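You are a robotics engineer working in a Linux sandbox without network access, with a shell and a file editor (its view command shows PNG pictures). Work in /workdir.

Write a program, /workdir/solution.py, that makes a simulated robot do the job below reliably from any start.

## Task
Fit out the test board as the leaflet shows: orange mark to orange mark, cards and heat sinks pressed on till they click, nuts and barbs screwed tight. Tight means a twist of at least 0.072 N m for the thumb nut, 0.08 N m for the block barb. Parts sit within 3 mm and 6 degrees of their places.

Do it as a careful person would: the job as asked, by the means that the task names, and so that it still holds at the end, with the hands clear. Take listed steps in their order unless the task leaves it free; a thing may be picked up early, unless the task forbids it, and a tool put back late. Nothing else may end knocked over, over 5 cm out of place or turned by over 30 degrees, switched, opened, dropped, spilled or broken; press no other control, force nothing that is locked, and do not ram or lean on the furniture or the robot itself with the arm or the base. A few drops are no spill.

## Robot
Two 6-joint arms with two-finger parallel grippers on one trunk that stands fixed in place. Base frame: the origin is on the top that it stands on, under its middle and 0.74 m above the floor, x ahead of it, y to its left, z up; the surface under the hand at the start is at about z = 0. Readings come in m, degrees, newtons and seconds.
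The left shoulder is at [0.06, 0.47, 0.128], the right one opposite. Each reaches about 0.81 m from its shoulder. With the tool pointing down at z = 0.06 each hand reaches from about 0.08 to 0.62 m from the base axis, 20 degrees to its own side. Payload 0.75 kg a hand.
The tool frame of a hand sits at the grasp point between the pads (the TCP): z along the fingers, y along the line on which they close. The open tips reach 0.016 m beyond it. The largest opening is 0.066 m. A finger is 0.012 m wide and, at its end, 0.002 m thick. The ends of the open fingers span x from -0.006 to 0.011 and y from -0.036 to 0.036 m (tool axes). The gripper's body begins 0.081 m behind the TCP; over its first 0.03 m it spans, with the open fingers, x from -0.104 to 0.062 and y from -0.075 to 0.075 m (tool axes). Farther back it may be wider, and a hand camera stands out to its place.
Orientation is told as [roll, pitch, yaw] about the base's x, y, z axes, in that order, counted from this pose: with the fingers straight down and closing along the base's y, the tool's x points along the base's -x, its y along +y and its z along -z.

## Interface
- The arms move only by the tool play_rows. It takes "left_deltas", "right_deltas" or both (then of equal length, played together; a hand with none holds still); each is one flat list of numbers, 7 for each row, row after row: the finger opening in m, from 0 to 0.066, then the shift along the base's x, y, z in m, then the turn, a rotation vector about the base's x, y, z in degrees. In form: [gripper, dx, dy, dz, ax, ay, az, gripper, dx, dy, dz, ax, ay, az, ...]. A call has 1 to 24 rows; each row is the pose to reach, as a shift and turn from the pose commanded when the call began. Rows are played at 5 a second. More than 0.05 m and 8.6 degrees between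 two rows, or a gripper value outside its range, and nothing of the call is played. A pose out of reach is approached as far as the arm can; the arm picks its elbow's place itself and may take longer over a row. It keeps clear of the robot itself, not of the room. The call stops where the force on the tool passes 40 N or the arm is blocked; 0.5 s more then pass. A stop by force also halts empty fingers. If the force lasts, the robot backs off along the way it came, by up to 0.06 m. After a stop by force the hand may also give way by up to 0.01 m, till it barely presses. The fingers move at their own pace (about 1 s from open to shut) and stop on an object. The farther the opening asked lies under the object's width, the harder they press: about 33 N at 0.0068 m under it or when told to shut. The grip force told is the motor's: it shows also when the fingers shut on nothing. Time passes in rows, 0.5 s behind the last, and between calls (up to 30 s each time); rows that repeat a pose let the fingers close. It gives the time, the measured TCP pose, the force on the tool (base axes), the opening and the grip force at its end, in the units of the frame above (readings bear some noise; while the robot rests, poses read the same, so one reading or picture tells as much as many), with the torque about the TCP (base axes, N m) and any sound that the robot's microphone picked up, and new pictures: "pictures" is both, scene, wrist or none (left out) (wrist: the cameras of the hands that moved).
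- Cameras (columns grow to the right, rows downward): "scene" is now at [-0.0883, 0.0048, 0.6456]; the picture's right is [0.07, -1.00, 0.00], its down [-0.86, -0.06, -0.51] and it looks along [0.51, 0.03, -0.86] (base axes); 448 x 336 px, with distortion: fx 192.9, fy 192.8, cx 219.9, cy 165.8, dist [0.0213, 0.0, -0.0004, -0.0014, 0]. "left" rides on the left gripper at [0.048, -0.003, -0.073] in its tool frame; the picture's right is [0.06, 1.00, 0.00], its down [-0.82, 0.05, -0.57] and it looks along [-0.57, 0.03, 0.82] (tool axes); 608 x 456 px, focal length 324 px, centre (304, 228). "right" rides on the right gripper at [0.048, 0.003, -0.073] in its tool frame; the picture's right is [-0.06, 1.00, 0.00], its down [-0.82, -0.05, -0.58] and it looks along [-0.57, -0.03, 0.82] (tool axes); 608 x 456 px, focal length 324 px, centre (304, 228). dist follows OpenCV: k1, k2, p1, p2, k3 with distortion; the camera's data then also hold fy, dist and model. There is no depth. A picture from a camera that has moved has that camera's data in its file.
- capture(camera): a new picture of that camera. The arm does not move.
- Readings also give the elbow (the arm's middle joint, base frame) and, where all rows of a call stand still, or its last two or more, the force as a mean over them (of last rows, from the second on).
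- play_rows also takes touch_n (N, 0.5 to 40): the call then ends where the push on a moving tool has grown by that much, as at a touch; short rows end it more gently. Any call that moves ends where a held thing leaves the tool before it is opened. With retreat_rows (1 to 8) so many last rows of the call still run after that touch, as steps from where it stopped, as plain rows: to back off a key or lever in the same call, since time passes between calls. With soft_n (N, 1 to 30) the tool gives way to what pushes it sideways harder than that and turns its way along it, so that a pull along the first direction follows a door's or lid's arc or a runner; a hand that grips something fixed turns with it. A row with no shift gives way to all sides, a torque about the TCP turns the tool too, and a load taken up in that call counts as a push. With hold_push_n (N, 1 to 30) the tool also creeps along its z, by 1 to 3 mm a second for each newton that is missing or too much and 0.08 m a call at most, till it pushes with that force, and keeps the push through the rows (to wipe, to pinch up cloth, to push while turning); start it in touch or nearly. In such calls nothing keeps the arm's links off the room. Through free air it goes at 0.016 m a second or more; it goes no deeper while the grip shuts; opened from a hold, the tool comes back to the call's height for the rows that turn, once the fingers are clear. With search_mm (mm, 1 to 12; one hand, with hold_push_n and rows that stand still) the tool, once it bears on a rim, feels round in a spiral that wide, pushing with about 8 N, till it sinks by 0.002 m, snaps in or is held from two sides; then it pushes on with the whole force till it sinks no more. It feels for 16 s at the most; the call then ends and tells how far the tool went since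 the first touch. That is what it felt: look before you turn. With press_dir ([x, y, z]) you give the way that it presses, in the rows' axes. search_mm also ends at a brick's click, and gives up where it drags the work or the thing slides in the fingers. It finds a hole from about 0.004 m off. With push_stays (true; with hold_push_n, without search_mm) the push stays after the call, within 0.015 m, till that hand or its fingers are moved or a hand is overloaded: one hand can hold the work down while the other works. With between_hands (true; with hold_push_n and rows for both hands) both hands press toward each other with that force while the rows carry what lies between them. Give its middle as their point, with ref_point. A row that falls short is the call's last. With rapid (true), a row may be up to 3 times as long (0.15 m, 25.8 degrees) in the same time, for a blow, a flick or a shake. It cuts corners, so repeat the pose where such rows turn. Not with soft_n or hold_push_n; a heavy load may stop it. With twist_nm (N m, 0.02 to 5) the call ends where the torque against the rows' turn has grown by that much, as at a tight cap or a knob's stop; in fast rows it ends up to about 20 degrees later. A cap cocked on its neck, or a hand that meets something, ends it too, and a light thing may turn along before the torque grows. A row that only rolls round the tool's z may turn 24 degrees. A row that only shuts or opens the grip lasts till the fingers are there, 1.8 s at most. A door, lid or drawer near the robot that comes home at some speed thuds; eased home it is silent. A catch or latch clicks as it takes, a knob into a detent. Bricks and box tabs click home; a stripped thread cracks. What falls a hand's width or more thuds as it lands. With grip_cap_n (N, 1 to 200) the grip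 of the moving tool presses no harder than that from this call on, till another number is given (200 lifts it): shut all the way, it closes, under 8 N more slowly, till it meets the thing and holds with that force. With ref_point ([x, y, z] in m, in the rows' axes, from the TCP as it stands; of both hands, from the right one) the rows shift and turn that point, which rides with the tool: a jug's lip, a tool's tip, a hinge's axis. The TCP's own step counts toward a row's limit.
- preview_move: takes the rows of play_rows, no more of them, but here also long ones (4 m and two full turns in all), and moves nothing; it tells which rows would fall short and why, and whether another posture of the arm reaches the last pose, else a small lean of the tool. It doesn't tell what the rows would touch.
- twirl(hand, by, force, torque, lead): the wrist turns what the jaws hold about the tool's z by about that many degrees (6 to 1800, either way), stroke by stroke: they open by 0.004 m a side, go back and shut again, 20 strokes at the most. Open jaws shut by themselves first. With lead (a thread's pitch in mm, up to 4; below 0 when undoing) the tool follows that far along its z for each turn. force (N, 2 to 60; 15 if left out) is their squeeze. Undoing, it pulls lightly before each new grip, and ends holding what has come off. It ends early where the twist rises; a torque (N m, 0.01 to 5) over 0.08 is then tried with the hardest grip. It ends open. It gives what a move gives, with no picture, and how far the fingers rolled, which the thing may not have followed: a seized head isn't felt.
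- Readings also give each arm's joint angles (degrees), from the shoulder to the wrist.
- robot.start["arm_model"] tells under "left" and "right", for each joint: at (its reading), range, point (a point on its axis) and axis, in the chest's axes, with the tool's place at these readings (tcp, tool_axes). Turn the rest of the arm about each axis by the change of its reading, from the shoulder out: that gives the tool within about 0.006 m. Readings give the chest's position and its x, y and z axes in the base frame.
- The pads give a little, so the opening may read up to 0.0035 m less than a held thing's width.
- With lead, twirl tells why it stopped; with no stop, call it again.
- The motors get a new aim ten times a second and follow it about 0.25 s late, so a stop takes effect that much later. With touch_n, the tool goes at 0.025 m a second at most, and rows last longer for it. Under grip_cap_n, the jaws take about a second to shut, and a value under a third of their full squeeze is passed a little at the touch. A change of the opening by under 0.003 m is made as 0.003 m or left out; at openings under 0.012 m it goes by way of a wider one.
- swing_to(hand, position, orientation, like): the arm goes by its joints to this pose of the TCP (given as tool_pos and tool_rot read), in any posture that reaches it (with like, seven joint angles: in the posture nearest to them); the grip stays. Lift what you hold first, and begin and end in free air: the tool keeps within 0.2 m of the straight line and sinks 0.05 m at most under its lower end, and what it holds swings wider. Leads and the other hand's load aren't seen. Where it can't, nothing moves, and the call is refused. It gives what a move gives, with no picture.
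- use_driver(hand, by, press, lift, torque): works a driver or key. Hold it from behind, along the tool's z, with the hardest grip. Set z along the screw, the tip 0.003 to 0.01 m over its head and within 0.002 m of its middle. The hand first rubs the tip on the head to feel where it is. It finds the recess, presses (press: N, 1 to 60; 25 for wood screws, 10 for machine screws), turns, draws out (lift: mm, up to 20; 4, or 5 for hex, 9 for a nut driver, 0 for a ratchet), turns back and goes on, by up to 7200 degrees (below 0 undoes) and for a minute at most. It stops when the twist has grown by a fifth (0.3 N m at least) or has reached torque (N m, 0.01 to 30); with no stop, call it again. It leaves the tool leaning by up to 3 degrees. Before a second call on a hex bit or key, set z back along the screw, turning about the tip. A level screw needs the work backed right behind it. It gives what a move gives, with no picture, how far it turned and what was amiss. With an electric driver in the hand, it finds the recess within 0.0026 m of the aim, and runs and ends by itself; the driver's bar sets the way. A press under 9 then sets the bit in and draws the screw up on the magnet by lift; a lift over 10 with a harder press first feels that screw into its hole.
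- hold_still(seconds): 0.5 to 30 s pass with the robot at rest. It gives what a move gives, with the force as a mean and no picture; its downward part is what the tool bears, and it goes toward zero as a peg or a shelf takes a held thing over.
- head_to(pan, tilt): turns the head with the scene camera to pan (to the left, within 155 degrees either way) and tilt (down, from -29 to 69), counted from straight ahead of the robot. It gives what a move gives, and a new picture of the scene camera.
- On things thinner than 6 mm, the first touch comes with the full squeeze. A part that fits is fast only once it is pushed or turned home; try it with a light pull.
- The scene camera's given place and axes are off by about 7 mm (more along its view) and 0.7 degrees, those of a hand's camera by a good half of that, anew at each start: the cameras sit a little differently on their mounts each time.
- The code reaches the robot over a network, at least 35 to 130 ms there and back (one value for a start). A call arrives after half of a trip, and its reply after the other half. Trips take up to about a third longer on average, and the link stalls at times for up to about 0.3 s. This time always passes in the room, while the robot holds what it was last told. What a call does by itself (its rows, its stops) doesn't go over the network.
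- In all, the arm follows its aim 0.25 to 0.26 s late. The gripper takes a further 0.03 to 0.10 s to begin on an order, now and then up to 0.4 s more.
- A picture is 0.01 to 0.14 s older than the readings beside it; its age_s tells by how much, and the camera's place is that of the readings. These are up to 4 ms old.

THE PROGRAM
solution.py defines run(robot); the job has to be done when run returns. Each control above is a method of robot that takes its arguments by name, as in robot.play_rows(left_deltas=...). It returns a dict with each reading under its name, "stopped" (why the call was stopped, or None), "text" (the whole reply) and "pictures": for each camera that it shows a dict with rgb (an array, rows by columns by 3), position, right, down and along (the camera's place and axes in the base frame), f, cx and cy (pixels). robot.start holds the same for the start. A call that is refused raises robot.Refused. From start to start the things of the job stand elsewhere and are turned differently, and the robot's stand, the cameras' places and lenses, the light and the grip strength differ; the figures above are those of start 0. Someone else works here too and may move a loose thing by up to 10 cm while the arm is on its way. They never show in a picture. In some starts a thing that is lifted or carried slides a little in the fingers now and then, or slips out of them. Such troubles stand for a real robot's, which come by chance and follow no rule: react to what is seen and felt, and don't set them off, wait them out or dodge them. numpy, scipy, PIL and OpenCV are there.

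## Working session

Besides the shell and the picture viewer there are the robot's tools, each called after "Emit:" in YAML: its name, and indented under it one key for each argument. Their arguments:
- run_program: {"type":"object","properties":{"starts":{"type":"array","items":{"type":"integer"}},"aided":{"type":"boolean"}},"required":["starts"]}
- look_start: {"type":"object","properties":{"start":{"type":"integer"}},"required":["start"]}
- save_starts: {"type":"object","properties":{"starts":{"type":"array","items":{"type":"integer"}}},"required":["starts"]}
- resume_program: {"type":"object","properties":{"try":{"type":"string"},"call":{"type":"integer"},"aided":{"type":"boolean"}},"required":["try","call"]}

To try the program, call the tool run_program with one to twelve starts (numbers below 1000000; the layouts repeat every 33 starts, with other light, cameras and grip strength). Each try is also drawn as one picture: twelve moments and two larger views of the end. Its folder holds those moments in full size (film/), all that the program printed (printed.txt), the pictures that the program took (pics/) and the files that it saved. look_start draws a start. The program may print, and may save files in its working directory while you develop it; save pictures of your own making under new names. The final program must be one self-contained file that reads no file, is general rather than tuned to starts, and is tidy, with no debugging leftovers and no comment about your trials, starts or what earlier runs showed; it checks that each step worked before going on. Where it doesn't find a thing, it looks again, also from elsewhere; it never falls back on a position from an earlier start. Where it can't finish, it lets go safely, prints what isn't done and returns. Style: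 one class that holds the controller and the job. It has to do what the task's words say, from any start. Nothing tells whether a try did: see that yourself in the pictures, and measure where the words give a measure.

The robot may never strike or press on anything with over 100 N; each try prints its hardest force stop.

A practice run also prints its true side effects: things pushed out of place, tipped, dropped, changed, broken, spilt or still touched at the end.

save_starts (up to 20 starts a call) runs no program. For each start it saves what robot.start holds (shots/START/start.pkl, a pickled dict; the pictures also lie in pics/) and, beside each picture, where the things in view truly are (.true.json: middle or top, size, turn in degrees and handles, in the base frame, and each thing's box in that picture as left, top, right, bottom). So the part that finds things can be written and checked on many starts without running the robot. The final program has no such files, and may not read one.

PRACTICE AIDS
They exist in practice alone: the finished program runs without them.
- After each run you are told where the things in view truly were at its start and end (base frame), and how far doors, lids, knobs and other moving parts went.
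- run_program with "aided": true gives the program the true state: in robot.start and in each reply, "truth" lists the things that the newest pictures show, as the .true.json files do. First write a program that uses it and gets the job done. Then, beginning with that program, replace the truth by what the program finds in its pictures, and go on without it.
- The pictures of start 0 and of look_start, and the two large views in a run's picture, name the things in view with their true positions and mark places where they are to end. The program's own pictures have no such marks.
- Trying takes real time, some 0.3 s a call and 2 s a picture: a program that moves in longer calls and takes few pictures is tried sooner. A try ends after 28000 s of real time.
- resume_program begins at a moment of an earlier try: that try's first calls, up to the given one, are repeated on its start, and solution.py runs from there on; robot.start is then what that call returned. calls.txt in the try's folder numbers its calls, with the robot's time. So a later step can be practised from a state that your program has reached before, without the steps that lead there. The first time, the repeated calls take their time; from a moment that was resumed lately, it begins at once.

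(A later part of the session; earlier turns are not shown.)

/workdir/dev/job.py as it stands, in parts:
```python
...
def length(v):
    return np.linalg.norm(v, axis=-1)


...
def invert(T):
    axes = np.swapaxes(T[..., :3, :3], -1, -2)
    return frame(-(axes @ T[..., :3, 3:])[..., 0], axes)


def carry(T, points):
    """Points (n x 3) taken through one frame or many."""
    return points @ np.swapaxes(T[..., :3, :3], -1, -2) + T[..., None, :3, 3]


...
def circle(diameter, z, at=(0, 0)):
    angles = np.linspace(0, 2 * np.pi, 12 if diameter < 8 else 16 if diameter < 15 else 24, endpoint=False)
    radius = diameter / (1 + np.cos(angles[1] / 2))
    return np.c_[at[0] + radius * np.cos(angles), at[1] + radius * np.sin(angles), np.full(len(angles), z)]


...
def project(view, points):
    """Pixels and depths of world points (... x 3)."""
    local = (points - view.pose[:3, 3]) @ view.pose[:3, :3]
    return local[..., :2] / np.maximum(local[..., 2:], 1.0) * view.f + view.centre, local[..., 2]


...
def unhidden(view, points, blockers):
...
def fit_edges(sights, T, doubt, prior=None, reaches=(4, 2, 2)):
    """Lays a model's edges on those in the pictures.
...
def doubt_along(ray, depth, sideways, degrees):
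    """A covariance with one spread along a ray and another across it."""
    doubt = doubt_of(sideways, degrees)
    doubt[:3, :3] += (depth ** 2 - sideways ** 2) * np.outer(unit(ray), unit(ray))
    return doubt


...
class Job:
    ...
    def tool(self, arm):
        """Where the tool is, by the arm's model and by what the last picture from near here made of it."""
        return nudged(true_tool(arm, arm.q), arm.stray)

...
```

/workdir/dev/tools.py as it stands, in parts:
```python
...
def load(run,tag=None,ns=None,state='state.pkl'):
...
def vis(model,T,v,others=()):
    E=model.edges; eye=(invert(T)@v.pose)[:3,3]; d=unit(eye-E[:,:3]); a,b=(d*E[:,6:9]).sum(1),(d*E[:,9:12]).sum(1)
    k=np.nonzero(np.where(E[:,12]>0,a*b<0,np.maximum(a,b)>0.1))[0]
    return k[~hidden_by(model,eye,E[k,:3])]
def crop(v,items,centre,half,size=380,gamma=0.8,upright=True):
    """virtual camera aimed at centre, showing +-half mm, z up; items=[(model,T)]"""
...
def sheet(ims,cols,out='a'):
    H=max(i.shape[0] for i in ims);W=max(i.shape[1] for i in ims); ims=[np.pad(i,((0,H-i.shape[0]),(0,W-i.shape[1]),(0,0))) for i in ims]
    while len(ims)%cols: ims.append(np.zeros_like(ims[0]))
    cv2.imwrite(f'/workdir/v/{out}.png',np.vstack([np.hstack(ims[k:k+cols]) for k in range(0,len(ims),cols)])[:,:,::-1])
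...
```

```bash
cd /workdir && grep -n -A7 "hand over" runs/02[2-4]*/out.txt | cut -c1-210 | sed 's/runs\///; s/out.txt//' | head -70; cat dev/p1.py | head -50; ls shots | head -50 | tr '\n' ' '
```

```text
022_start12/:62:     hand over from left
022_start12/-63- 224 grip [-1.2 0.5 -1.4 | 0.7 -3.7 -0.9] 0.56 [0.1 0.4 -3.7 | 0.4 11.4 1.9]  
022_start12/-64-     take graphics card right 9 lean 41 w 16.5 fits True
022_start12/-65- 227 stand-off [0.3 0.2 -0.1 | -0.1 -0.2 0.4] 0.19  
022_start12/-66-Trying again: the graphics card is not where it was.
022_start12/:67:     hand over from left
022_start12/-68- 232 grip [-0.1 -0.0 -0.0 | 0.0 -0.4 -0.2] 0.56 [0.1 0.4 -3.8 | 0.4 11.0 1.8]  
022_start12/-69-     take graphics card right 9 lean 45 w 16.5 fits True
022_start12/-70- 235 stand-off [0.3 0.2 -0.2 | -0.0 0.0 -0.1] 0.15  
022_start12/-71-Trying again: the graphics card is not where it was.
022_start12/-72-Trying again: there is no place for the graphics card.
022_start12/:73:     hand over from left
022_start12/-74- 242 grip [0.2 -0.1 0.1 | -0.7 0.9 0.3] 0.49 [0.3 0.3 -3.7 | -0.3 11.9 2.0]  
022_start12/-75-     take graphics card right 9 lean 26 w 16.5 fits True
022_start12/-76- 245 stand-off [0.1 0.4 0.3 | -0.1 -0.1 0.3] 0.17  
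022_start12/-77-Trying again: the graphics card is not where it was.
022_start12/-78-Trying again: there is no place for the graphics card.
022_start12/:79:     hand over from left
022_start12/-80- 252 grip [-0.1 0.1 -0.2 | -0.0 -0.7 -0.3] 0.55 [0.2 0.4 -3.9 | -0.3 11.2 1.7]  
022_start12/-81-     take graphics card right 9 lean 59 w 16.5 fits True
022_start12/-82- 255 stand-off [0.4 0.3 -0.2 | -0.0 -0.1 0.2] 0.16  
022_start12/-83-Trying again: the graphics card is not where it was.
022_start12/-84-Trying again: there is no place for the graphics card.
022_start12/:85:     hand over from left
022_start12/-86- 262 grip [-0.1 -0.0 0.2 | -0.4 -0.3 -0.2] 0.60 [0.1 0.4 -3.8 | -0.7 10.9 1.5]  
022_start12/-87-     take graphics card right 9 lean 30 w 16.5 fits True
022_start12/-88- 265 stand-off [1.1 0.5 -0.5 | -0.0 0.1 0.1] 0.20  
022_start12/-89-Trying again: the graphics card is not where it was.
022_start12/-90-Trying again: there is no place for the graphics card.
022_start12/:91:     hand over from left
022_start12/-92- 272 grip [-0.1 -0.1 0.3 | -0.2 -0.1 -0.1] 0.65 [-0.0 0.3 -3.5 | -0.9 10.8 1.4]  
022_start12/-93-     take graphics card right 9 lean 30 w 16.5 fits True
022_start12/-94- 275 stand-off [0.5 1.0 0.2 | -0.1 0.1 -0.2] 0.19  
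022_start12/-95-Trying again: the graphics card is not where it was.
022_start12/-96-Trying again: there is no place for the graphics card.
022_start12/:97:     hand over from left
022_start12/-98- 282 grip [-0.0 -0.1 0.1 | 0.2 -0.2 0.0] 0.62 [-0.1 0.2 -3.4 | -0.7 10.6 1.4]  
022_start12/-99-     take graphics card right 9 lean 12 w 16.5 fits True
022_start12/-100- 285 stand-off [0.7 0.3 -0.1 | 0.1 -0.1 -0.5] 0.12  
022_start12/-101-Trying again: the graphics card is not where it was.
022_start12/-102-Trying again: there is no place for the graphics card.
022_start12/:103:     hand over from left
022_start12/-104- 292 grip [0.1 -0.1 0.8 | 2.0 1.2 0.7] 0.51 [0.0 0.0 -2.6 | 1.2 11.8 2.2]  
022_start12/-105-     take graphics card right 9 lean 68 w 16.5 fits True
022_start12/-106- 295 stand-off [0.2 0.2 0.1 | -0.0 0.1 -0.1] 0.14  
022_start12/-107-Trying again: the graphics card is not where it was.
022_start12/-108-GAVE UP the graphics card does not get fitted
022_start12/-109-LEFT [('processor', 1), ('long heat sink', 1), ('square heat sink', 1), ('narrow heat sink', 1), ('water block', 1), ('mounting spring', 4), ('thumb nut', 4), ('block barb', 2), ('m
022_start12/-110-saved state.pkl 311 calls 754 s real 60.2 s cpu, t 457.9
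--
024_start4/:78:     hand over from left
024_start4/-79- 191 grip [0.7 -0.1 0.7 | 0.5 -1.5 0.2] 0.74 [-1.4 0.3 -1.2 | -0.0 -4.1 -0.1]  
024_start4/-80-     take graphics card right 66 lean 62 w 50.0 fits False
024_start4/-81- 194 stand-off [0.1 1.6 -1.1 | -1.9 -1.0 1.0] 0.35  
024_start4/-82- 196 arrived [-0.4 0.2 0.4 | 0.2 0.0 -0.0]  
024_start4/-83- 196 settled [-0.4 0.2 0.4 | 0.2 0.0 -0.0]  
024_start4/-84- 198 closed -2.50 32.90  
024_start4/-85- 203 grip [-1.0 -0.1 0.3 | 0.2 -0.6 -1.4] 0.38 [-0.5 -0.1 0.3 | 0.2 -0.5 -1.4]  
024_start4/:86:     hand over from right
024_start4/-87- 206 grip [-0.0 -0.0 0.1 | -0.5 0.1 -0.1] 0.36 [-0.5 -0.1 0.4 | -0.3 -0.4 -1.5]  
024_start4/-88-     take graphics card left 0 lean 30 w 16.5 fits True
024_start4/-89- 209 stand-off [0.5 -0.5 1.1 | -0.0 0.5 -0.2] 0.67  
024_start4/-90- 211 arrived [-0.3 0.8 0.7 | -0.0 -0.0 0.0]  
024_start4/-91- 211 settled [-0.3 0.8 0.7 | -0.0 -0.0 0.0]  
024_start4/-92- 213 closed -0.20 33.20  
024_start4/-93- 218 grip [-0.8 0.6 -1.0 | -1.0 1.6 -0.4] 0.61 [-1.2 0.6 -1.9 | -1.0 1.6 -0.4]  
--
024_start4/:179:     hand over from left
024_start4/-180- 425 grip [0.1 0.1 0.2 | 0.0 -0.1 -0.1] 0.49 [0.4 0.5 0.3 | 0.6 -0.4 -0.1]  
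024_start4/-181-     take graphics card right 8 lean 44 w 16.5 fits True
import sys; sys.path.insert(0,'/workdir/dev')
t0=__import__('time').process_time()
from tools import *
print('import',time.process_time()-t0,[(k.name[:6],len(k.grasps),k.fits.sum()) for k in KINDS]) if len(sys.argv)>2 else 0
for r in sys.argv[1:]:
    V,st=load(r); j=dummy(st); j.blanks=[]; j.find_leaflet(V); j.furnish(); D=j.identify(V,TABLE)
    for p in D:
        if p.kind.radius>50 or 1: j.admit(p,V,True)
    j.identify(V,TABLE)
    print(r,st.shift,len(j.parts),'doubtful',len(D))
    for k in KINDS:
        for p in [p for p in j.parts if p.kind is k]:
            a,b=levelled(k,p.pose); p.pose=a if b is None else dropped(k,b[None],dummy(st).ground())[0] if k.name!='memory stick' else b; p.failures=0
            t=time.process_time(); pl=j.plan(p,False); c,arm,g=j.choose_grasp(p,pl); th=c>STOP_COST
            if th: pl=j.plan(p,True); c,arm,g=j.choose_grasp(p,pl)
            if c>1.2: print('  %-16s %s %.1f %s lean %.0f w %.0f %s %.1fs'%(k.name,p.pose[:3,3].round(),c,arm.name,np.degrees(np.arccos(-(p.pose@k.grasps[g])[2,2])),k.width[g],'thorough' if th else '',time.process_time()-t), 'final',pl.final.min(1))
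            p.seat=j.free_seats(k)[0]; p.pose=k.seats[p.seat]
0 1 10 11 12 13 14 15 16 17 18 19 2 20 21 22 23 24 25 26 27 28 29 3 30 31 32 33 34 4 5 6 7 8 9 
```

```bash
cd /workdir/dev && cat > g2.py <<'EOF'
from tools import *
# overlays of the known parts (and load) on whole pictures: g2.py RUN kindname n...
V,st=load(sys.argv[1],ns=[int(n) for n in sys.argv[3:]]); ims=[]
for v in V:
    im=(255*(v.rgb/255.)**0.7).astype(np.uint8)
    for name,pose,seat in v.parts:
        if sys.argv[2] in name:
            m=KIND[name].model; T=pose
            if v.load and v.load[0]==name: T=v.tool@v.load[2]
            P=carry(T,m.edges[vis(m,T,v),:3]); P=P[unhidden(v,P,v.blockers)]
            for p in project(v,P)[0]: cv2.circle(im,(int(p[0]*4),int(p[1]*4)),4,(255,0,255),-1,cv2.LINE_AA,2)
    cv2.putText(im,str(v.n),(2,12),0,0.4,(255,255,0),1); ims.append(im)
sheet(ims,2)
EOF
python3 g2.py 022_start12 card 224 227 265 285
```

```text
(no output)
```

View /workdir/v/a.png

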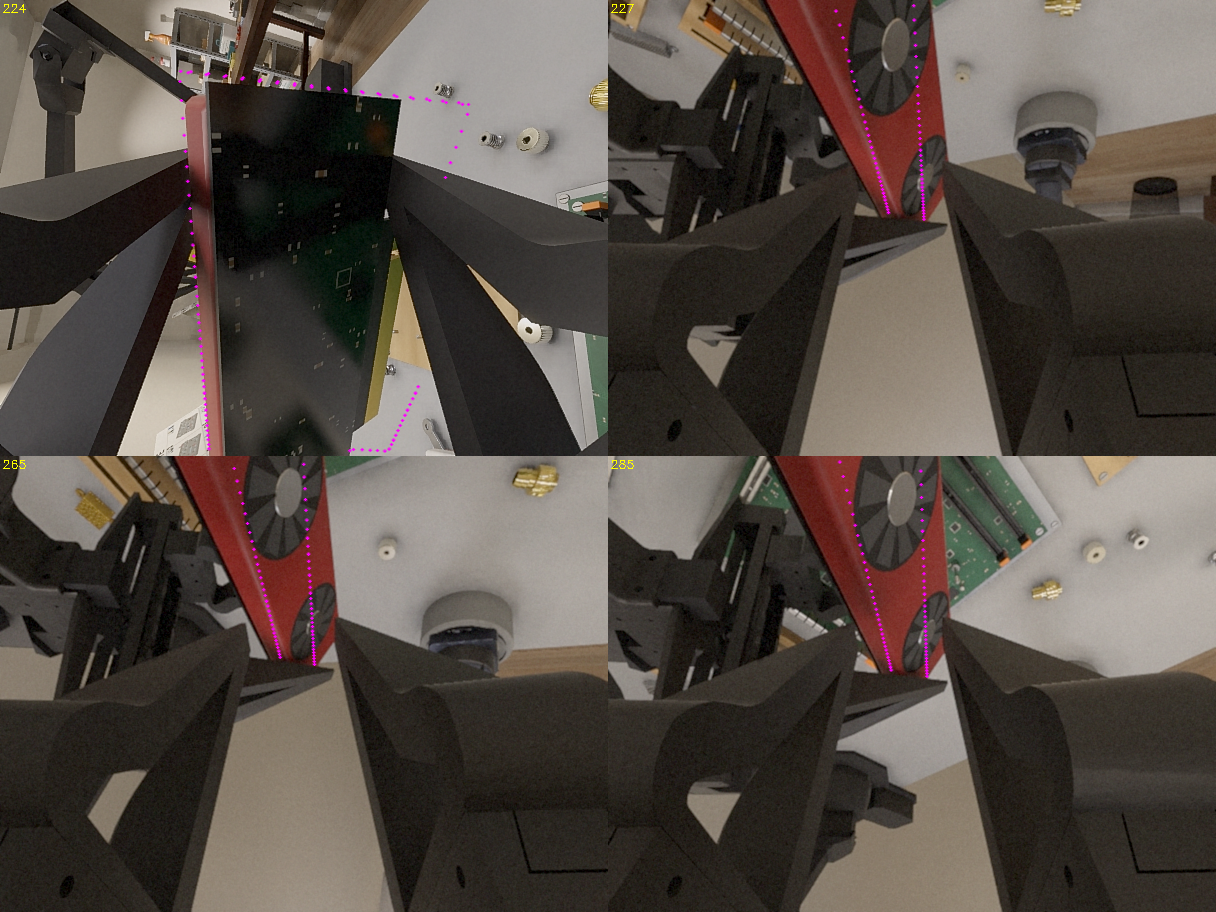

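```bash
cd /workdir/dev && sed -n 48,63p ../runs/022_start12/out.txt | cut -c1-200; grep -n "card" ../runs/024_start4/out.txt | cut -c1-150 | head -20; sed -n 172,186p ../runs/024_start4/out.txt | cut -c1-200; ls ../runs/022_start12/w | tr '\n' ' ' | grep -o "2[012][0-9].png"; cat ../src/40_search.py | sed -n 1,140p
```

```text
 191 press 28 [-0.4  0.7 19.2] -1.08 False  
     192 play_rows heard: snap  
 192 press 32 [ 0.   0.2 15.6] -5.40 True  
 202 verified [0.2 -0.4 -0.3 | 2.2 0.4 0.2] 0.70 proud 0.24 memory stick at [  0.2 101.6  34.5] up [-0.01  0.04  1.  ] true [ 0. 78. 36.] yaw -90.0 tilt 0 
===== graphics card t None
saved w/at202.pk 202 calls 442 s real 34.2 s cpu, t None
 206 examined 0.74 [0.0 0.0 0.7 | 0.0 0.0 0.0] 6.12 left 65 graphics card at [240.8 322.    8.4] up [ 1. -0.  0.]  1.19
     take graphics card left 65 lean 20 w 50.0 fits False
 209 stand-off [0.0 -0.1 -0.2 | -0.1 -0.1 -0.1] 0.81  
 211 arrived [-0.1 1.4 0.1 | 0.1 -0.1 0.1]  
 217 settled [-1.0 0.8 -0.9 | -0.7 -0.0 -0.2]  
 219 closed -1.30 32.80  
 221 grip [0.2 -0.1 0.2 | -0.6 7.1 2.5] 0.32 [-1.0 -0.1 1.4 | -0.6 7.8 2.5]  
 221 slid? [2.6 -0.1 -3.5 | -0.3 14.4 2.7] 0.50  
     hand over from left
 224 grip [-1.2 0.5 -1.4 | 0.7 -3.7 -0.9] 0.56 [0.1 0.4 -3.7 | 0.4 11.4 1.9]  
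69:===== graphics card t 234.1
71: 180 examined 0.62 [0.0 0.0 0.0 | 0.0 0.0 0.0] 0.03 left 0 graphics card at [125.8 257.9  34.9] up [ 0.12 -0.    0.99] true [124. 260.  36.] yaw -9
72:     take graphics card left 0 lean 7 w 16.5 fits True
80:     take graphics card right 66 lean 62 w 50.0 fits False
88:     take graphics card left 0 lean 30 w 16.5 fits True
99:RESULT graphics card own 1 off 2.1 h -2.7 3 s
104:RESULT graphics card search 0 off 5.1 h -5.8 5 s
108:RESULT graphics card direct 0 off 8.2 h -4.4 0 s
113:RESULT graphics card search 0 off 1.3 h -6.2 10 s
121:RESULT graphics card own 0 off 1.4 h -0.8 12 s
126:RESULT graphics card search 0 off 2.8 h -5.8 18 s
130:RESULT graphics card direct 0 off 16.6 h -2.8 0 s
135:RESULT graphics card search 0 off 0.7 h -3.8 18 s
170: 408 verified [-0.4 -2.2 -4.7 | -0.2 1.6 -0.4] 0.13 proud -4.20 graphics card at [126.6  10.   51. ] up [0. 0. 1.] true [112.  27.  28.] yaw -92.0
171:Trying again: the graphics card is not home.
172: 414 examined 0.61 [0.0 0.0 0.0 | 0.0 0.0 0.0] 6.32 left 61 graphics card at [111.9  27.   27.9] up [ 0.98 -0.01  0.19] true [112.  27.  28.] yaw 
173:     take graphics card left 61 lean 11 w 50.0 fits False
181:     take graphics card right 8 lean 44 w 16.5 fits True
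190:RESULT graphics card direct 0 off 2.1 h -8.7 0 s
193:RESULT graphics card direct 0 off 1.9 h -4.1 0 s
 414 examined 0.61 [0.0 0.0 0.0 | 0.0 0.0 0.0] 6.32 left 61 graphics card at [111.9  27.   27.9] up [ 0.98 -0.01  0.19] true [112.  27.  28.] yaw -92.0 tilt 78 0.98
     take graphics card left 61 lean 11 w 50.0 fits False
 417 stand-off [-0.0 0.3 0.5 | -0.1 0.3 0.0] 0.53  
 419 arrived [0.0 -0.3 -0.6 | -0.1 -0.1 0.1]  
 419 settled [0.0 -0.3 -0.6 | -0.1 -0.1 0.1]  
 421 closed -1.50 33.60  
 423 grip [0.6 0.5 -0.4 | 0.6 -0.2 -0.0] 0.44 [0.3 0.5 0.1 | 0.6 -0.2 -0.0]  
     hand over from left
 425 grip [0.1 0.1 0.2 | 0.0 -0.1 -0.1] 0.49 [0.4 0.5 0.3 | 0.6 -0.4 -0.1]  
     take graphics card right 8 lean 44 w 16.5 fits True
 428 stand-off [1.6 1.3 0.5 | 0.2 0.7 0.3] 0.67  
 430 arrived [-1.5 0.2 0.5 | 0.1 0.1 -0.1]  
 432 settled [-0.1 0.2 -0.2 | -0.2 -0.4 -0.5]  
 434 closed -0.20 33.00  
 439 grip [-1.5 1.4 0.8 | -2.3 0.9 -0.7] 0.63 [-1.7 1.4 1.0 | -2.3 0.3 -0.7]  
200.png
202.png
204.png
206.png
209.png
221.png
224.png
227.png


# ------------------------------------------------------------------------------------ searching pictures for models

EXPLAINED, COVERED = 254, 255
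CELL, LEVELS = 3, np.arange(3, 70, 8)


def colour_names(rgb):
    """Each pixel's place in COLOURS, with the light's cast taken out."""
    logs = np.log(cv2.GaussianBlur(rgb, (0, 0), 0.8) + np.float32(6))
    red, blue, bright = logs[..., 0] - logs[..., 1], logs[..., 2] - logs[..., 1], logs.max(-1)
    pale = (np.abs(red) < 0.12) & (np.abs(blue + 0.03) < 0.18) & (bright > 4.4)
    if pale.mean() > 0.05:
        red, blue = red - np.median(red[pale]), blue - np.median(blue[pale])
    glints = cv2.GaussianBlur(np.abs(bright - cv2.GaussianBlur(bright, (0, 0), 2)), (0, 0), 2) > 0.018
    rules = {'blue': (blue > 0.13) & (red < -0.18), 'green': (red < -0.14) & (blue < 0.08),
             'red': (red > 0.4) & (blue > -0.25), 'orange': (red > 0.34) & (blue < -0.25),
             'gold': (blue < -0.26) & (glints | (blue + red < -0.62)), 'dark': bright < 4.3,
             'grey': (np.abs(red) < 0.14) & (np.abs(blue + 0.04) < 0.24)}
    return np.select(list(rules.values()), [COLOURS.index(name) for name in rules]).astype(np.uint8)


def outline_mask(view, bodies, rim=3):
    """The pixels that the bodies cover, and a rim around them."""
    mask = np.zeros(view.rgb.shape[:2], np.uint8)
    for model, T in bodies:
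        for piece in model.pieces:
            corners = carry(T, piece.corners)
            depth = project(view, corners)[1]
            front = depth > 12
            share = ((depth[front, None] - 12) / (depth[front, None] - depth[~front]))[..., None]
            cut = (1 - share) * corners[front, None] + share * corners[~front]
            if front.any():
                pixels = project(view, np.vstack([corners[front], cut.reshape(-1, 3)]))[0]
                cv2.fillConvexPoly(mask, cv2.convexHull(pixels.round().astype(np.int32)), 1)
    return cv2.dilate(mask, np.ones((2 * rim + 1, 2 * rim + 1), np.uint8)) > 0


def prepare(view):
    """Adds the maps that a search reads: the edges' doubled directions at two scales, and the colours."""
    if hasattr(view, 'fields'):
        return
    tone = tone_of(view).astype(np.float32)
    across, down = cv2.Sobel(tone, -1, 1, 0, scale=1 / 8), cv2.Sobel(tone, -1, 0, 1, scale=1 / 8)
    add = lambda image: cv2.transform(image, np.ones((1, 3)))
    doubled = np.dstack([add(across * across - down * down), add(2 * across * down)])
    size = cv2.magnitude(doubled[..., 0], doubled[..., 1]) + 1e-6
    covered = outline_mask(view, view.blockers)
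    covered[[0, -1]] = covered[:, [0, -1]] = True
    strength = edge_strength(view, np.sqrt(size), tone[..., 1]) ** 2 * ~covered
    edges = np.dstack([doubled * (strength / size)[..., None], strength])
    view.fields = []
    for blur in (float(np.clip(550 / view.pose[2, 3], 2, 4)), 1.0):
        spread = cv2.GaussianBlur(edges, (0, 0), blur)
        view.fields.append((127 * spread[..., :2] / (spread[..., 2:] + 0.16 / blur)).astype(np.int8).reshape(-1, 2))
    edgy = np.uint8(length(spread[..., :2]) > 0.15)
    edges = view.fields[1].reshape(*edgy.shape, 2) * edgy[..., None] / np.float32(127)
    spread = cv2.GaussianBlur(np.dstack([edges, length(edges)]), (0, 0), 5)
    view.edgy = cv2.dilate(255 * edgy, np.ones((7, 7), np.uint8))
    view.knotty = np.uint8(np.clip(850 * (spread[..., 2] - length(spread[..., :2])), 0, 255))
    view.colours = np.where(covered, COVERED, colour_names(view.rgb)).astype(np.uint8)


def masked(view, bodies, lined=(), rim=3):
    """A copy of the view in which a search passes over the bodies, and over the edges of the lined ones."""
    prepare(view)
    lines = np.zeros(view.rgb.shape[:2], np.uint8)
    for model, T in lined:
        columns, rows = edges_in_view(model, T, view)[1].round().astype(int).T
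        lines[rows, columns] = 1
    covered = outline_mask(view, bodies, rim) | (cv2.dilate(lines, np.ones((7, 7), np.uint8)) > 0)
    return Record(**{**vars(view), 'colours': np.maximum(view.colours, covered * np.uint8(EXPLAINED))})


def pixel_index(view, flat):
    """Where the rays (x / z and y / z in the camera's frame) fall in the flattened picture."""
    rows, columns = view.rgb.shape[:2]
    u, v = flat[0] * view.f + np.float32(view.centre[0] + 0.5), flat[1] * view.f + np.float32(view.centre[1] + 0.5)
    return np.clip(v, 0, rows - 1).astype(np.int32) * columns + np.clip(u, 0, columns - 1).astype(np.int32)


def aspect_of(sight):
    polar, azimuth = np.arccos(0.9999 * sight[..., 2]), np.arctan2(sight[..., 1], sight[..., 0])
    return (polar * 8 / np.pi).astype(int) * 16 + (azimuth * 7.999 / np.pi + 8).astype(int)


def aspects_of(model):
    """For 8 x 16 directions of sight: some of the model's visible edge points and of its coloured spots."""
    if not hasattr(model, 'aspects'):
        random, edges, skin = np.random.default_rng(0), model.edges, model.skin[model.skin[:, 6] > 0]
        edges, skin, lines, spots = random.permutation(edges)[:1200], random.permutation(skin)[:300], [], []
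        for polar, azimuth in (grid(range(8), range(-8, 8)) + 0.5) * np.pi / 8:
            sight = np.array([np.sin(polar) * np.cos(azimuth), np.sin(polar) * np.sin(azimuth), np.cos(polar)])
            left, right = edges[:, 6:9] @ sight, edges[:, 9:12] @ sight
            seen = edges[np.where(edges[:, 12] > 0, left * right < 0, np.maximum(left, right) > 0.12)][:300]
            seen = seen[~hidden_by(model, 2000 * sight, seen[:, :3])] if len(seen) else edges
            share = np.cumsum(seen[:, 13] * length(np.cross(seen[:, 3:6], sight)))
            lines.append(seen[np.searchsorted(share, (np.arange(56) + 0.5) / 56 * share[-1]), :6])
            seen = skin[skin[:, 3:6] @ sight > 0.25]
            seen = seen[~hidden_by(model, 2000 * sight, seen[:, :3])] if len(seen) else skin
            spots.append(np.resize(seen[:, [0, 1, 2, 6]], (24, 4)))
        model.aspects = np.float32(lines).transpose(0, 2, 1).copy(), np.float32(spots).transpose(0, 2, 1).copy()
    return model.aspects


def likeness(model, poses, views, fine):
    """How well the pictures bear out the model at each pose, by its edges and by its colours (each up to 1)."""
    lines, spots = aspects_of(model)
    sums, poses, size = np.zeros((4, len(poses))), np.float32(poses), length(model.corners).max()
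    for view in views:
        back = np.float32(invert(view.pose))
        place = carry(back, poses[:, :3, 3])
        ahead = np.flatnonzero((np.abs(place[:, :2]) < place[:, 2:] * (0.94, 0.7) + size).all(1)
                               & (length(place) < 480 + size))
        if not len(ahead):
            continue
        prepare(view)
        axes, place = back[:3, :3] @ poses[ahead, :3, :3], place[ahead, :, None]
        aspect = aspect_of(unit(-(place * axes).sum(1)))
        weight = np.minimum(200 / length(place[..., 0]), 1.3) ** 2
        x, y, z = (axes @ lines[aspect, :3] + place).transpose(1, 0, 2)
        dx, dy, dz = (axes @ lines[aspect, 3:]).transpose(1, 0, 2)
        x, y = x / np.maximum(z, 1), y / np.maximum(z, 1)
        dx, dy, index = dx - x * dz, dy - y * dz, pixel_index(view, (x, y))
        field = view.fields[fine].take(index, 0)
        behind = view.colours.take(index)
        shown = behind < EXPLAINED
        doubled = np.array([dy * dy - dx * dx, -2 * dx * dy]) * (shown / (dx * dx + dy * dy + np.float32(1e-6)))
        match = (field[..., 0] * doubled[0] + field[..., 1] * doubled[1]) / 127
        one_sided = ((match - (match.sum(1) / (shown.sum(1) + 1e-6))[:, None]) * doubled).mean(2)
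        x, y, z = (axes @ spots[aspect, :3] + place).transpose(1, 0, 2)
        names = view.colours.take(pixel_index(view, (x / np.maximum(z, 1), y / np.maximum(z, 1))))
        sums[:, ahead] += weight * [match.mean(1) - 0.7 * np.hypot(*one_sided),
                                    shown.mean(1) + 0.15 * (behind == EXPLAINED).mean(1),
                                    (names == spots[aspect, 3]).mean(1), (names < EXPLAINED).mean(1)]
    return sums[0] / (sums[1] + 0.3), sums[2] / (sums[3] + 0.3)


def distinct(kind, poses, values, count):
```

```bash
cd /workdir/dev && python3 g2.py 022_start12 card 209 221 && cp ../v/a.png ../v/b.png && python3 g2.py 024_start4 card 203 423 425 428 && sed -n 140,235p ../src/40_search.py
```

```text
def distinct(kind, poses, values, count):
    """The best of the poses that differ from each other, three at most in one place."""
    chosen = []
    while len(chosen) < count and len(values) and values.max() > 0:
        best = poses[np.argmax(values)]
        chosen.append(best)
        away, axes = length(poses[:, :3, 3] - best[:3, 3]), np.einsum('nij,ij->nj', poses[:, :3, :3], best[:3, :3])
        heading = (1, axes[:, 0], np.abs(axes[:, 0]))[kind.folds]
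        crowded = sum(length(pose[:3, 3] - best[:3, 3]) < 14 for pose in chosen) >= 3
        values = np.where((away < 7) & (axes[:, 2] > 0.85) & (heading > 0.85) | (away < 14) & crowded, 0, values)
    return np.reshape(chosen, (-1, 4, 4))


def climb(score, poses, spread, random, rounds=6):
    """Improves each of the poses by random steps of falling size. Gives the poses and their scores, best first."""
    for k in range(rounds):
        steps = random.normal(size=(len(poses), 60, 6)) * spread * 0.72 ** k * random.uniform(0.2, 1, (len(poses), 60, 1))
        steps[:, 0] = 0
        trials = nudged(poses[:, None], steps)
        values = score(trials.reshape(-1, 4, 4), int(k >= rounds // 2)).reshape(len(poses), -1)
        poses = trials[np.arange(len(poses)), values.argmax(1)]
    order = np.argsort(-values.max(1))
    return poses[order], values.max(1)[order]


def volume_of(views, name, region, levels):
    """The mean of one of the pictures' maps, from 0 to 1, in the cells of the region at each of the levels."""
    shape = tuple((np.ptp(region, axis=0) // CELL).astype(int))
    cells, sums = region[0] + CELL * grid(*map(range, shape)), np.zeros((len(levels), *shape, 2), np.float32)
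    for view in views:
        rays = np.c_[cells, np.zeros(len(cells))] - view.pose[:3, 3]
        near = ((length(rays) < 480) & (rays @ view.pose[:3, 2] > 60)).reshape(*shape, 1)
        image = np.dstack([getattr(view, name), np.full_like(view.colours, 255)]) * (view.colours < EXPLAINED)[..., None]
        for level, height in zip(sums, levels[levels < view.pose[2, 3] - 20]):
            level += near * from_above(view, image, region[0], shape, CELL, height)
    return sums[..., 0] / (sums[..., 1] + 100)


def knots_in(views, region):
    """The places where edges of all directions meet, as on a small part, and how strongly; strongest first."""
    knots = cv2.GaussianBlur(volume_of(views, 'knotty', region, np.array([10, 16, 26])).max(0), (0, 0), 1.3)
    cells = np.argwhere((knots == cv2.dilate(knots, np.ones((7, 7)))) & (knots > 0.25))
    order = np.argsort(-knots[tuple(cells.T)])
    return region[0] + CELL * cells[order], knots[tuple(cells[order].T)]


def orientations(kind):
    """The ways in which a part may lie, each as a list of its turns about the vertical."""
    for rest in [*kind.rests, *kind.leans]:
        folds = kind.folds if abs(rest[2, 2]) > 0.9 else 1
        turns = (round(2 * np.pi * kind.radius / 6) + 8) // folds if folds else 1
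        yield about(Z, np.arange(turns) * 2 * np.pi / turns / max(folds, 1)) @ rest


def dropped(kind, poses, ground, tips=False):
    """The poses, raised or lowered till the part rests on the ground. tips: it also tips over till it lies lowest."""
    poses, points = poses.copy(), np.float32(kind.outline[::len(kind.outline) // 100 + 1])
    ground = cv2.erode(ground, np.ones((5, 5), np.uint8))
    for part in np.array_split(poses, len(poses) // 2000 + 1):
        places = carry(np.float32(part), points)
        under = height_at(ground, places)
        lifts, rows = np.float32(under - places[..., 2]), np.flatnonzero(tips & (np.ptp(under, axis=1) > 2))
        levers = np.float32(places[rows, :, :2] - part[rows, None, :2, 3]).transpose(0, 2, 1)
        for size in (0.16, 0.08, 0.08, 0.04, 0.02) * bool(len(rows)):
            slopes = np.float32(size * grid((0, -1, 1), (0, -1, 1)))
            trials = lifts[rows, None] - slopes @ levers
            best = trials.max(2).argmin(1)
            lifts[rows] = trials[np.arange(len(rows)), best]
            part[rows] = nudged(part[rows], slopes[best] @ [(0, 0, 0, 0, -1, 0), (0, 0, 0, 1, 0, 0)])
        part[:, 2, 3] += lifts.max(1)
    return poses


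def poses_around(kind, place, reach):
    steps = grid(*[np.arange(-20, 21, 2.5)] * 2, [0])
    spots = frame(np.r_[place, 0] + steps[length(steps) < reach])
    return (spots[:, None] @ np.vstack(list(orientations(kind)))).reshape(-1, 4, 4)


def poses_on_edges(kind, views, region, most=20000):
    """The poses in the region at which the part's upper edges lie best on edges in the pictures."""
    reach, found = int(kind.radius / CELL) + 2, []
    volume = volume_of(views, 'edgy', region + CELL * reach * np.array([[-1], [1]]), LEVELS)
    rows, columns = np.array(volume.shape[1:]) - 2 * reach
    cells = np.c_[region[0] + CELL * grid(range(rows), range(columns)), np.zeros(rows * columns)]
    for turns in orientations(kind):
        points = aspects_of(kind.model)[0][aspect_of(turns[0, 2, :3]), :3, ::2].T
        for T in turns:
            places = carry(T, points) - carry(T, kind.model.corners)[:, 2].min() * Z
            steps = np.c_[np.clip(places[:, 2] // 8, 0, len(LEVELS) - 1), places[:, :2] / CELL + reach + 0.5]
            share = sum(volume[k, i:i + rows, j:j + columns] for k, i, j in steps.astype(int)).ravel() / len(steps)
            best = np.flatnonzero(share > 0.45)
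            best = best[np.argsort(-share[best])[:4 * most // len(turns)]]
            found.append((frame(cells[best]) @ T, share[best]))
    poses, shares = (np.concatenate(column) for column in zip(*found))
    return poses[np.argsort(-shares)[:most]]
```

View /workdir/v/b.png

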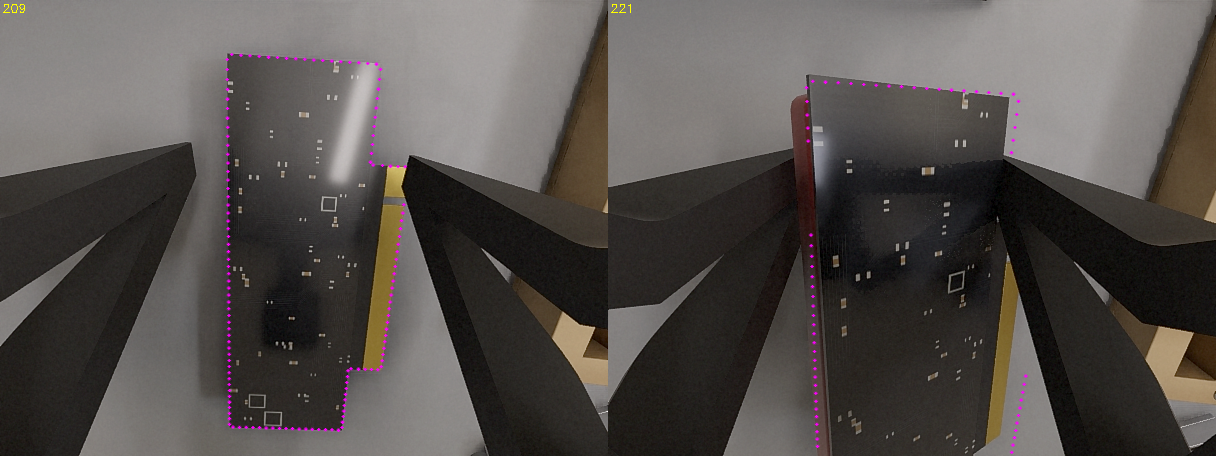

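View /workdir/v/a.png

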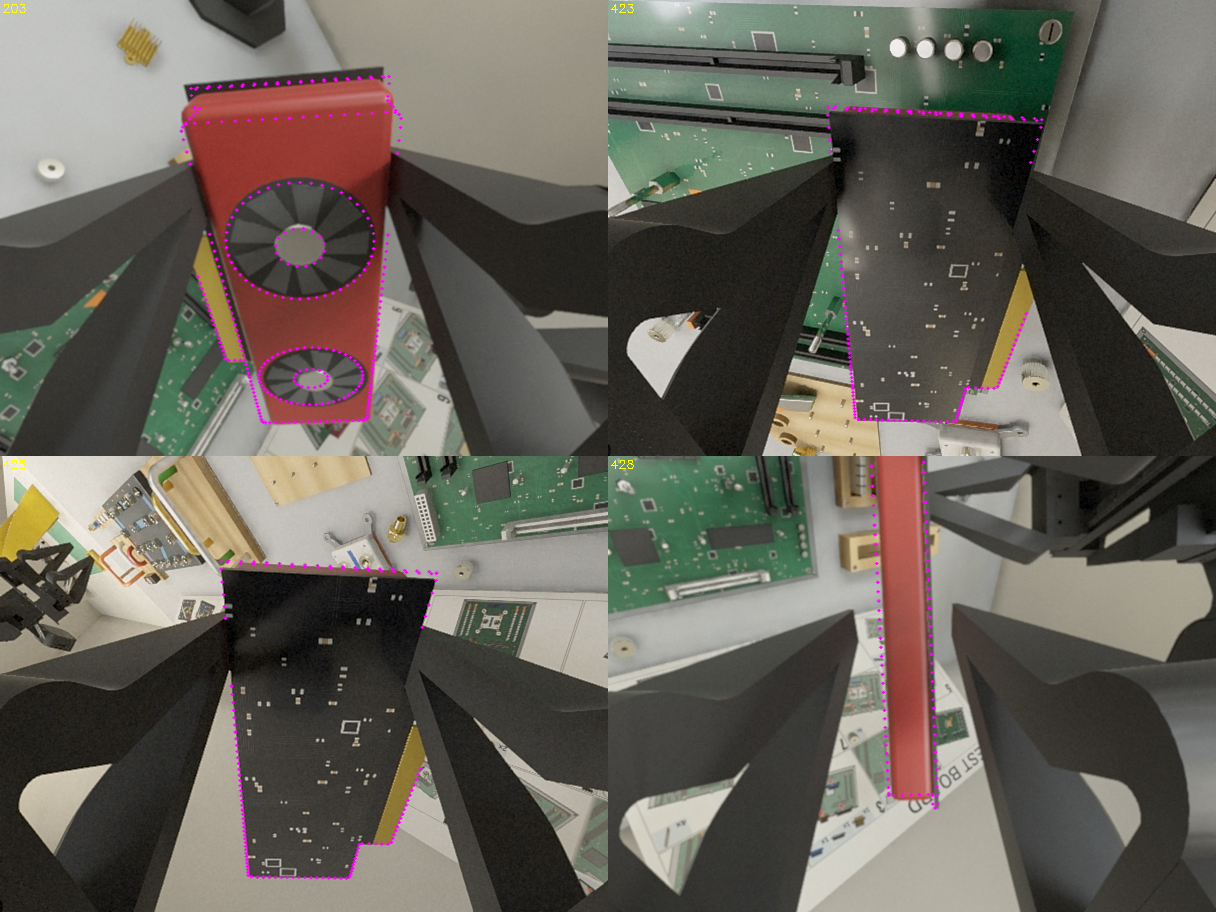

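```bash
cd /workdir/dev && cat > e10.py <<'EOF'
from tools import *
# in-hand benchmark: errors of the logged grip estimates against the truth
rows=[]
for d in sorted(glob.glob('/workdir/runs/02[2-4]_*')):
    run=os.path.basename(d)
    try: V,st=load(run)
    except Exception as e: print(run,e); continue
    for v in V:
        if not v.load: continue
        name,g,grip=v.load; T=v.tool@grip
        c=[(np.array(t['centre'])*1000+st.shift,t) for t in v.truth if t['name']==name]
        if not c: print(run,v.n,name,'no truth'); continue
        p,t=min(c,key=lambda c:length(c[0]-T[:3,3]))
        e=carry(invert(v.tool),p[None])[0]-grip[:3,3]
        print(run,v.n,name[:12],'fix' if v.fix else '---','true-minus-prior (tool axes)',e.round(1),'tilt',t.get('tilt'),'mine %.0f'%np.degrees(np.arccos(T[2,2])))
EOF
python3 e10.py | awk 'NR%2==1' | cut -c1-130 | head -90
```

```text
022_start0 161 processor fix true-minus-prior (tool axes) [0.1 0.4 0.2] tilt 0 mine 0
022_start0 190 water block --- true-minus-prior (tool axes) [ 0.7  0.2 -0.1] tilt 1 mine 0
022_start0 232 mounting spr --- true-minus-prior (tool axes) [ 0.2  0.1 -0.3] tilt 0 mine 1
022_start0 462 thumb nut --- true-minus-prior (tool axes) [-0.   0.4 -0.7] tilt 0 mine 0
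022_start0 487 thumb nut --- true-minus-prior (tool axes) [-0.1 -0.5  0.5] tilt 0 mine 1
022_start1 114 processor fix true-minus-prior (tool axes) [ 0.2 -0.3 -0.5] tilt 16 mine 16
022_start1 154 water block --- true-minus-prior (tool axes) [-0.8 -0.1 -0.4] tilt 1 mine 0
022_start1 202 thumb nut --- true-minus-prior (tool axes) [ 1.1 -0.2 -0.7] tilt 0 mine 0
022_start1 232 block barb --- true-minus-prior (tool axes) [-0.1 -0.3 -0.7] tilt 90 mine 90
022_start1 259 narrow heat  --- true-minus-prior (tool axes) [-0.5 -0.3  1. ] tilt 90 mine 90
022_start12 117 memory stick --- true-minus-prior (tool axes) [0.  0.4 0.2] tilt 0 mine 0
022_start12 136 memory stick fix true-minus-prior (tool axes) [-1.   0.3  2. ] tilt 1 mine 0
022_start12 171 memory stick fix true-minus-prior (tool axes) [ -0.7 -23.8  18.7] tilt 0 mine 0
022_start12 224 graphics card no truth
022_start12 242 graphics card no truth
022_start12 262 graphics card no truth
022_start12 282 graphics card no truth
022_start20 154 long heat si --- true-minus-prior (tool axes) [ 0.3 -0.4  0.2] tilt 0 mine 0
022_start20 196 memory stick --- true-minus-prior (tool axes) [ 0.3 -0.1  0.6] tilt 1 mine 1
022_start4 168 long heat si --- true-minus-prior (tool axes) [-0.3  0.   1.6] tilt 2 mine 6
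022_start4 210 square heat  --- true-minus-prior (tool axes) [ 0.4  0.7 -0.1] tilt 0 mine 0
022_start4 232 square heat  --- true-minus-prior (tool axes) [-1.   0.3 -0.2] tilt 0 mine 0
022_start4 279 narrow heat  --- true-minus-prior (tool axes) [-0.1 -0.5  0.2] tilt 90 mine 90
022_start4 301 narrow heat  --- true-minus-prior (tool axes) [-0.  -0.1 -0. ] tilt 0 mine 0
022_start4 311 narrow heat  fix true-minus-prior (tool axes) [-0.1 -0.2  0.1] tilt 1 mine 0
022_start4 342 narrow heat  fix true-minus-prior (tool axes) [-0.3 -0.1  0.5] tilt 1 mine 0
022_start4 366 narrow heat  fix true-minus-prior (tool axes) [-0.5 -0.4  0.3] tilt 1 mine 0
022_start4 394 narrow heat  fix true-minus-prior (tool axes) [0.  0.2 0.4] tilt 1 mine 0
022_start4 442 graphics card no truth
022_start7 116 processor fix true-minus-prior (tool axes) [-0.6  0.1 -0.6] tilt 1 mine 0
022_start7 148 water block fix true-minus-prior (tool axes) [-0.4 -0.6  0.7] tilt 1 mine 1
022_start7 191 block barb --- true-minus-prior (tool axes) [-0.1  0.3  0.1] tilt 90 mine 90
022_start7 214 block barb --- true-minus-prior (tool axes) [ 0.9  0.3 -3. ] tilt 1 mine 0
022_start7 237 block barb fix true-minus-prior (tool axes) [ 0.4 -0.3 -0.5] tilt 0 mine 0
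022_start7 260 block barb fix true-minus-prior (tool axes) [-1.8 -0.3  2.8] tilt 3 mine 0
022_start7 287 block barb fix true-minus-prior (tool axes) [-1.9  0.3  2.9] tilt 2 mine 0
022_start7 317 block barb fix true-minus-prior (tool axes) [-1.6  0.   3.3] tilt 3 mine 0
022_start7 344 block barb fix true-minus-prior (tool axes) [-1.3  0.1  3.4] tilt 1 mine 0
024_start0 17 long heat si --- true-minus-prior (tool axes) [ 0.8 -0.2  0.4] tilt 0 mine 0
024_start0 25 long heat si fix true-minus-prior (tool axes) [-0.7  0.2  0.4] tilt 1 mine 0
024_start0 40 long heat si fix true-minus-prior (tool axes) [-1.1  0.5  0.8] tilt 2 mine 0
024_start0 60 long heat si fix true-minus-prior (tool axes) [-0.  -0.4  0.4] tilt 5 mine 0
024_start0 80 long heat si fix true-minus-prior (tool axes) [-0.7 -0.   0.8] tilt 4 mine 0
024_start0 105 long heat si fix true-minus-prior (tool axes) [-0.8 -0.2  1.2] tilt 3 mine 3
024_start0 137 long heat si fix true-minus-prior (tool axes) [-1.3  0.4  0.5] tilt 3 mine 3
024_start0 169 long heat si fix true-minus-prior (tool axes) [-1.3  0.4  0.5] tilt 2 mine 2
024_start1 20 water block --- true-minus-prior (tool axes) [-0.4  0.5 -0.5] tilt 1 mine 0
024_start1 30 water block fix true-minus-prior (tool axes) [-0.1  0.2  0. ] tilt 0 mine 0
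024_start1 44 water block fix true-minus-prior (tool axes) [-0.6  0.2  0. ] tilt 0 mine 0
024_start1 60 water block fix true-minus-prior (tool axes) [-0.4  0.1 -0.4] tilt 1 mine 0
024_start1 72 water block fix true-minus-prior (tool axes) [ 0.3  0.1 -0.2] tilt 1 mine 0
024_start1 112 mounting spr fix true-minus-prior (tool axes) [-0.4  0.3  0.7] tilt 0 mine 1
024_start1 122 mounting spr fix true-minus-prior (tool axes) [ 0.4 -0.3  0.1] tilt 2 mine 0
024_start1 133 mounting spr fix true-minus-prior (tool axes) [ 0.7  0.2 -0.4] tilt 3 mine 0
024_start1 143 mounting spr fix true-minus-prior (tool axes) [ 0.2  0.3 -0. ] tilt 3 mine 0
024_start1 155 mounting spr fix true-minus-prior (tool axes) [ 0.7 -0.4 -0.2] tilt 3 mine 0
024_start1 217 thumb nut fix true-minus-prior (tool axes) [ 0.1  0.3 -0.2] tilt 1 mine 0
024_start1 229 thumb nut fix true-minus-prior (tool axes) [ 0.2 -0.2 -0.3] tilt 1 mine 0
024_start1 247 thumb nut fix true-minus-prior (tool axes) [-1.   0.1 -0.2] tilt 0 mine 1
024_start1 267 thumb nut fix true-minus-prior (tool axes) [ 2.3 -0.1  0.7] tilt 3 mine 0
024_start1 283 thumb nut fix true-minus-prior (tool axes) [ 0.6  0.2 -1.4] tilt 2 mine 0
024_start12 33 memory stick --- true-minus-prior (tool axes) [ 1.6 33.7 37.3] tilt 0 mine 4
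024_start12 43 memory stick fix true-minus-prior (tool axes) [  7.9 204.7  31.1] tilt 0 mine 0
024_start12 57 memory stick fix true-minus-prior (tool axes) [ 10.4 203.8  30.9] tilt 0 mine 0
024_start12 68 memory stick fix true-minus-prior (tool axes) [  9.3 205.2  30.8] tilt 0 mine 0
024_start12 80 memory stick fix true-minus-prior (tool axes) [  8.  204.8  31.6] tilt 0 mine 0
024_start12 102 memory stick fix true-minus-prior (tool axes) [  9.  204.8  30.7] tilt 0 mine 0
024_start12 124 memory stick fix true-minus-prior (tool axes) [  8.5 203.6  31.9] tilt 0 mine 0
024_start12 146 memory stick fix true-minus-prior (tool axes) [  8.  204.9  31.5] tilt 0 mine 0
024_start12 161 memory stick fix true-minus-prior (tool axes) [  6.2 204.   33.9] tilt 0 mine 0
024_start12 189 memory stick fix true-minus-prior (tool axes) [  5.9 203.7  34.3] tilt 0 mine 0
024_start12 204 memory stick fix true-minus-prior (tool axes) [  5.3 204.5  30.9] tilt 0 mine 0
024_start12 220 memory stick fix true-minus-prior (tool axes) [  5.9 204.2  33.3] tilt 0 mine 0
024_start12 233 memory stick fix true-minus-prior (tool axes) [  4.4 205.1  33. ] tilt 0 mine 0
024_start12 255 memory stick fix true-minus-prior (tool axes) [  2.7 203.7  36.4] tilt 0 mine 0
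024_start12 288 memory stick fix true-minus-prior (tool axes) [  3.8 204.4  37.5] tilt 0 mine 0
024_start12 322 memory stick fix true-minus-prior (tool axes) [  2.2 203.7  39.5] tilt 0 mine 0
024_start12 353 memory stick fix true-minus-prior (tool axes) [  0.9 204.2  40.1] tilt 0 mine 0
024_start12 399 memory stick fix true-minus-prior (tool axes) [  8.3 180.1  31.1] tilt 0 mine 0
024_start12 415 memory stick fix true-minus-prior (tool axes) [  8.4 181.1  30.8] tilt 0 mine 0
024_start12 429 memory stick fix true-minus-prior (tool axes) [  9.9 182.1  29.7] tilt 0 mine 0
024_start12 442 memory stick fix true-minus-prior (tool axes) [ 10.1 179.8  29.1] tilt 0 mine 0
024_start12 452 memory stick fix true-minus-prior (tool axes) [  8.3 181.4  28. ] tilt 0 mine 0
024_start12 507 square heat  --- true-minus-prior (tool axes) [-0.8 -0.   0.4] tilt 0 mine 1
024_start12 516 square heat  fix true-minus-prior (tool axes) [ 0.1 -0.1 -0.6] tilt 2 mine 0
024_start12 530 square heat  fix true-minus-prior (tool axes) [ 0.7  0.2 -2.2] tilt 2 mine 0
024_start12 543 square heat  fix true-minus-prior (tool axes) [-0.1  0.2  0.2] tilt 2 mine 0
024_start12 560 square heat  fix true-minus-prior (tool axes) [ 0.3 -0.2  0.1] tilt 2 mine 0
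024_start4 17 narrow heat  --- true-minus-prior (tool axes) [ 0.6 -0.1  0.2] tilt 90 mine 90
024_start4 189 graphics car fix true-minus-prior (tool axes) [ 0.7 -0.3  0.1] tilt 7 mine 6
```

```bash
cd /workdir/dev && cat > g3.py <<'EOF'
from tools import *
# close crops of a kind at its noted pose: g3.py kindname overlay(0/1) RUN n... [RUN n...]
name=[k for k in KIND if sys.argv[1] in k][0]; K=KIND[name]; ims=[]; args=sys.argv[3:]; groups=[]
for a in args:
    if '_' in a: groups.append([a])
    else: groups[-1].append(int(a))
for run,*ns in groups:
    V,st=load(run,ns=ns)
    for v in V:
        if v.load and v.load[0]==name: T=v.tool@v.load[2]
        else:
            c=[p for n,p,s in v.parts if n==name]; T=min(c,key=lambda p:length(project(v,p[:3,3])[0]-(304,150)))
            T=fit_edges([(K.model,v,v.blockers)],T,doubt_along(v.pose[:3,3]-T[:3,3],0.3,2,5),reaches=(8,4,2,2))[0]
        ims.append(crop(v,[(K.model,T)] if int(sys.argv[2]) else [],T[:3,3],1.1*K.radius,400))
sheet(ims,3)
EOF
grep -n "barb" ../runs/022_start7/out.txt | cut -c1-120 | head -8; ls ../runs/022_start7/w/ | grep png | tr '\n' ' '; python3 g3.py barb 0 022_start7 177 180 191 204 212 234
```

```text
34:===== block barb t None
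36: 178 examined 0.49 [0.0 0.0 -0.5 | 0.0 0.0 0.0] 10.45 right 60 block barb at [ 129.8 -154.5   10.2] up [-1.    0.    
37:     take block barb right 60 lean 29 w 20 fits False
45: 202 examined 0.50 [0.0 0.0 -0.6 | 0.0 0.0 0.0] 5.13 right 276 block barb at [ 109.3 -298.7   10.1] up [-1.    0.    
46:     take block barb right 276 lean 45 w 20 fits False
55: 225 examined 0.40 [0.0 0.0 0.1 | 0.0 0.0 0.0] 0.11 right 8 block barb at [ 172.8 -330.2   14.5] up [-0.01  0.    1. 
56:     take block barb right 8 lean 0 w 20 fits True
88:Trying again: the block barb does not go in.
006.png 008.png 010.png 012.png 014.png 016.png 018.png 020.png 022.png 025.png 027.png 029.png 031.png 033.png 035.png 037.png 039.png 041.png 043.png 045.png 048.png 050.png 052.png 054.png 056.png 058.png 060.png 062.png 064.png 066.png 068.png 070.png 072.png 074.png 076.png 078.png 080.png 082.png 084.png 086.png 088.png 090.png 092.png 094.png 097.png 099.png 101.png 104.png 113.png 116.png 130.png 132.png 134.png 136.png 139.png 145.png 148.png 169.png 172.png 175.png 178.png 181.png 189.png 191.png 200.png 202.png 205.png 212.png 214.png 223.png 225.png 228.png 234.png 237.png 244.png 260.png 271.png 287.png 303.png 317.png 324.png 344.png 
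```

View /workdir/v/a.png

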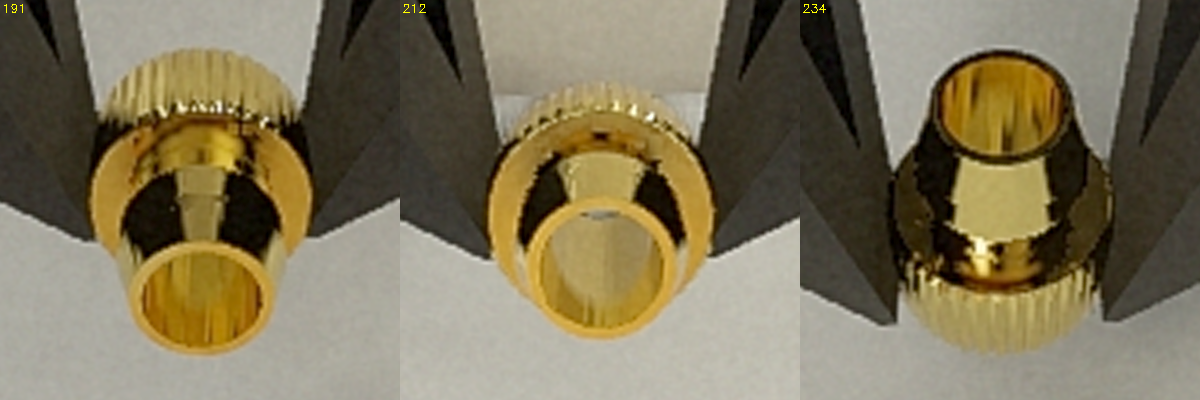

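```bash
cd /workdir/dev && python3 g3.py barb 0 022_start7 175 178 181 200 202 205 223 225 228
```

```text
(no output)
```

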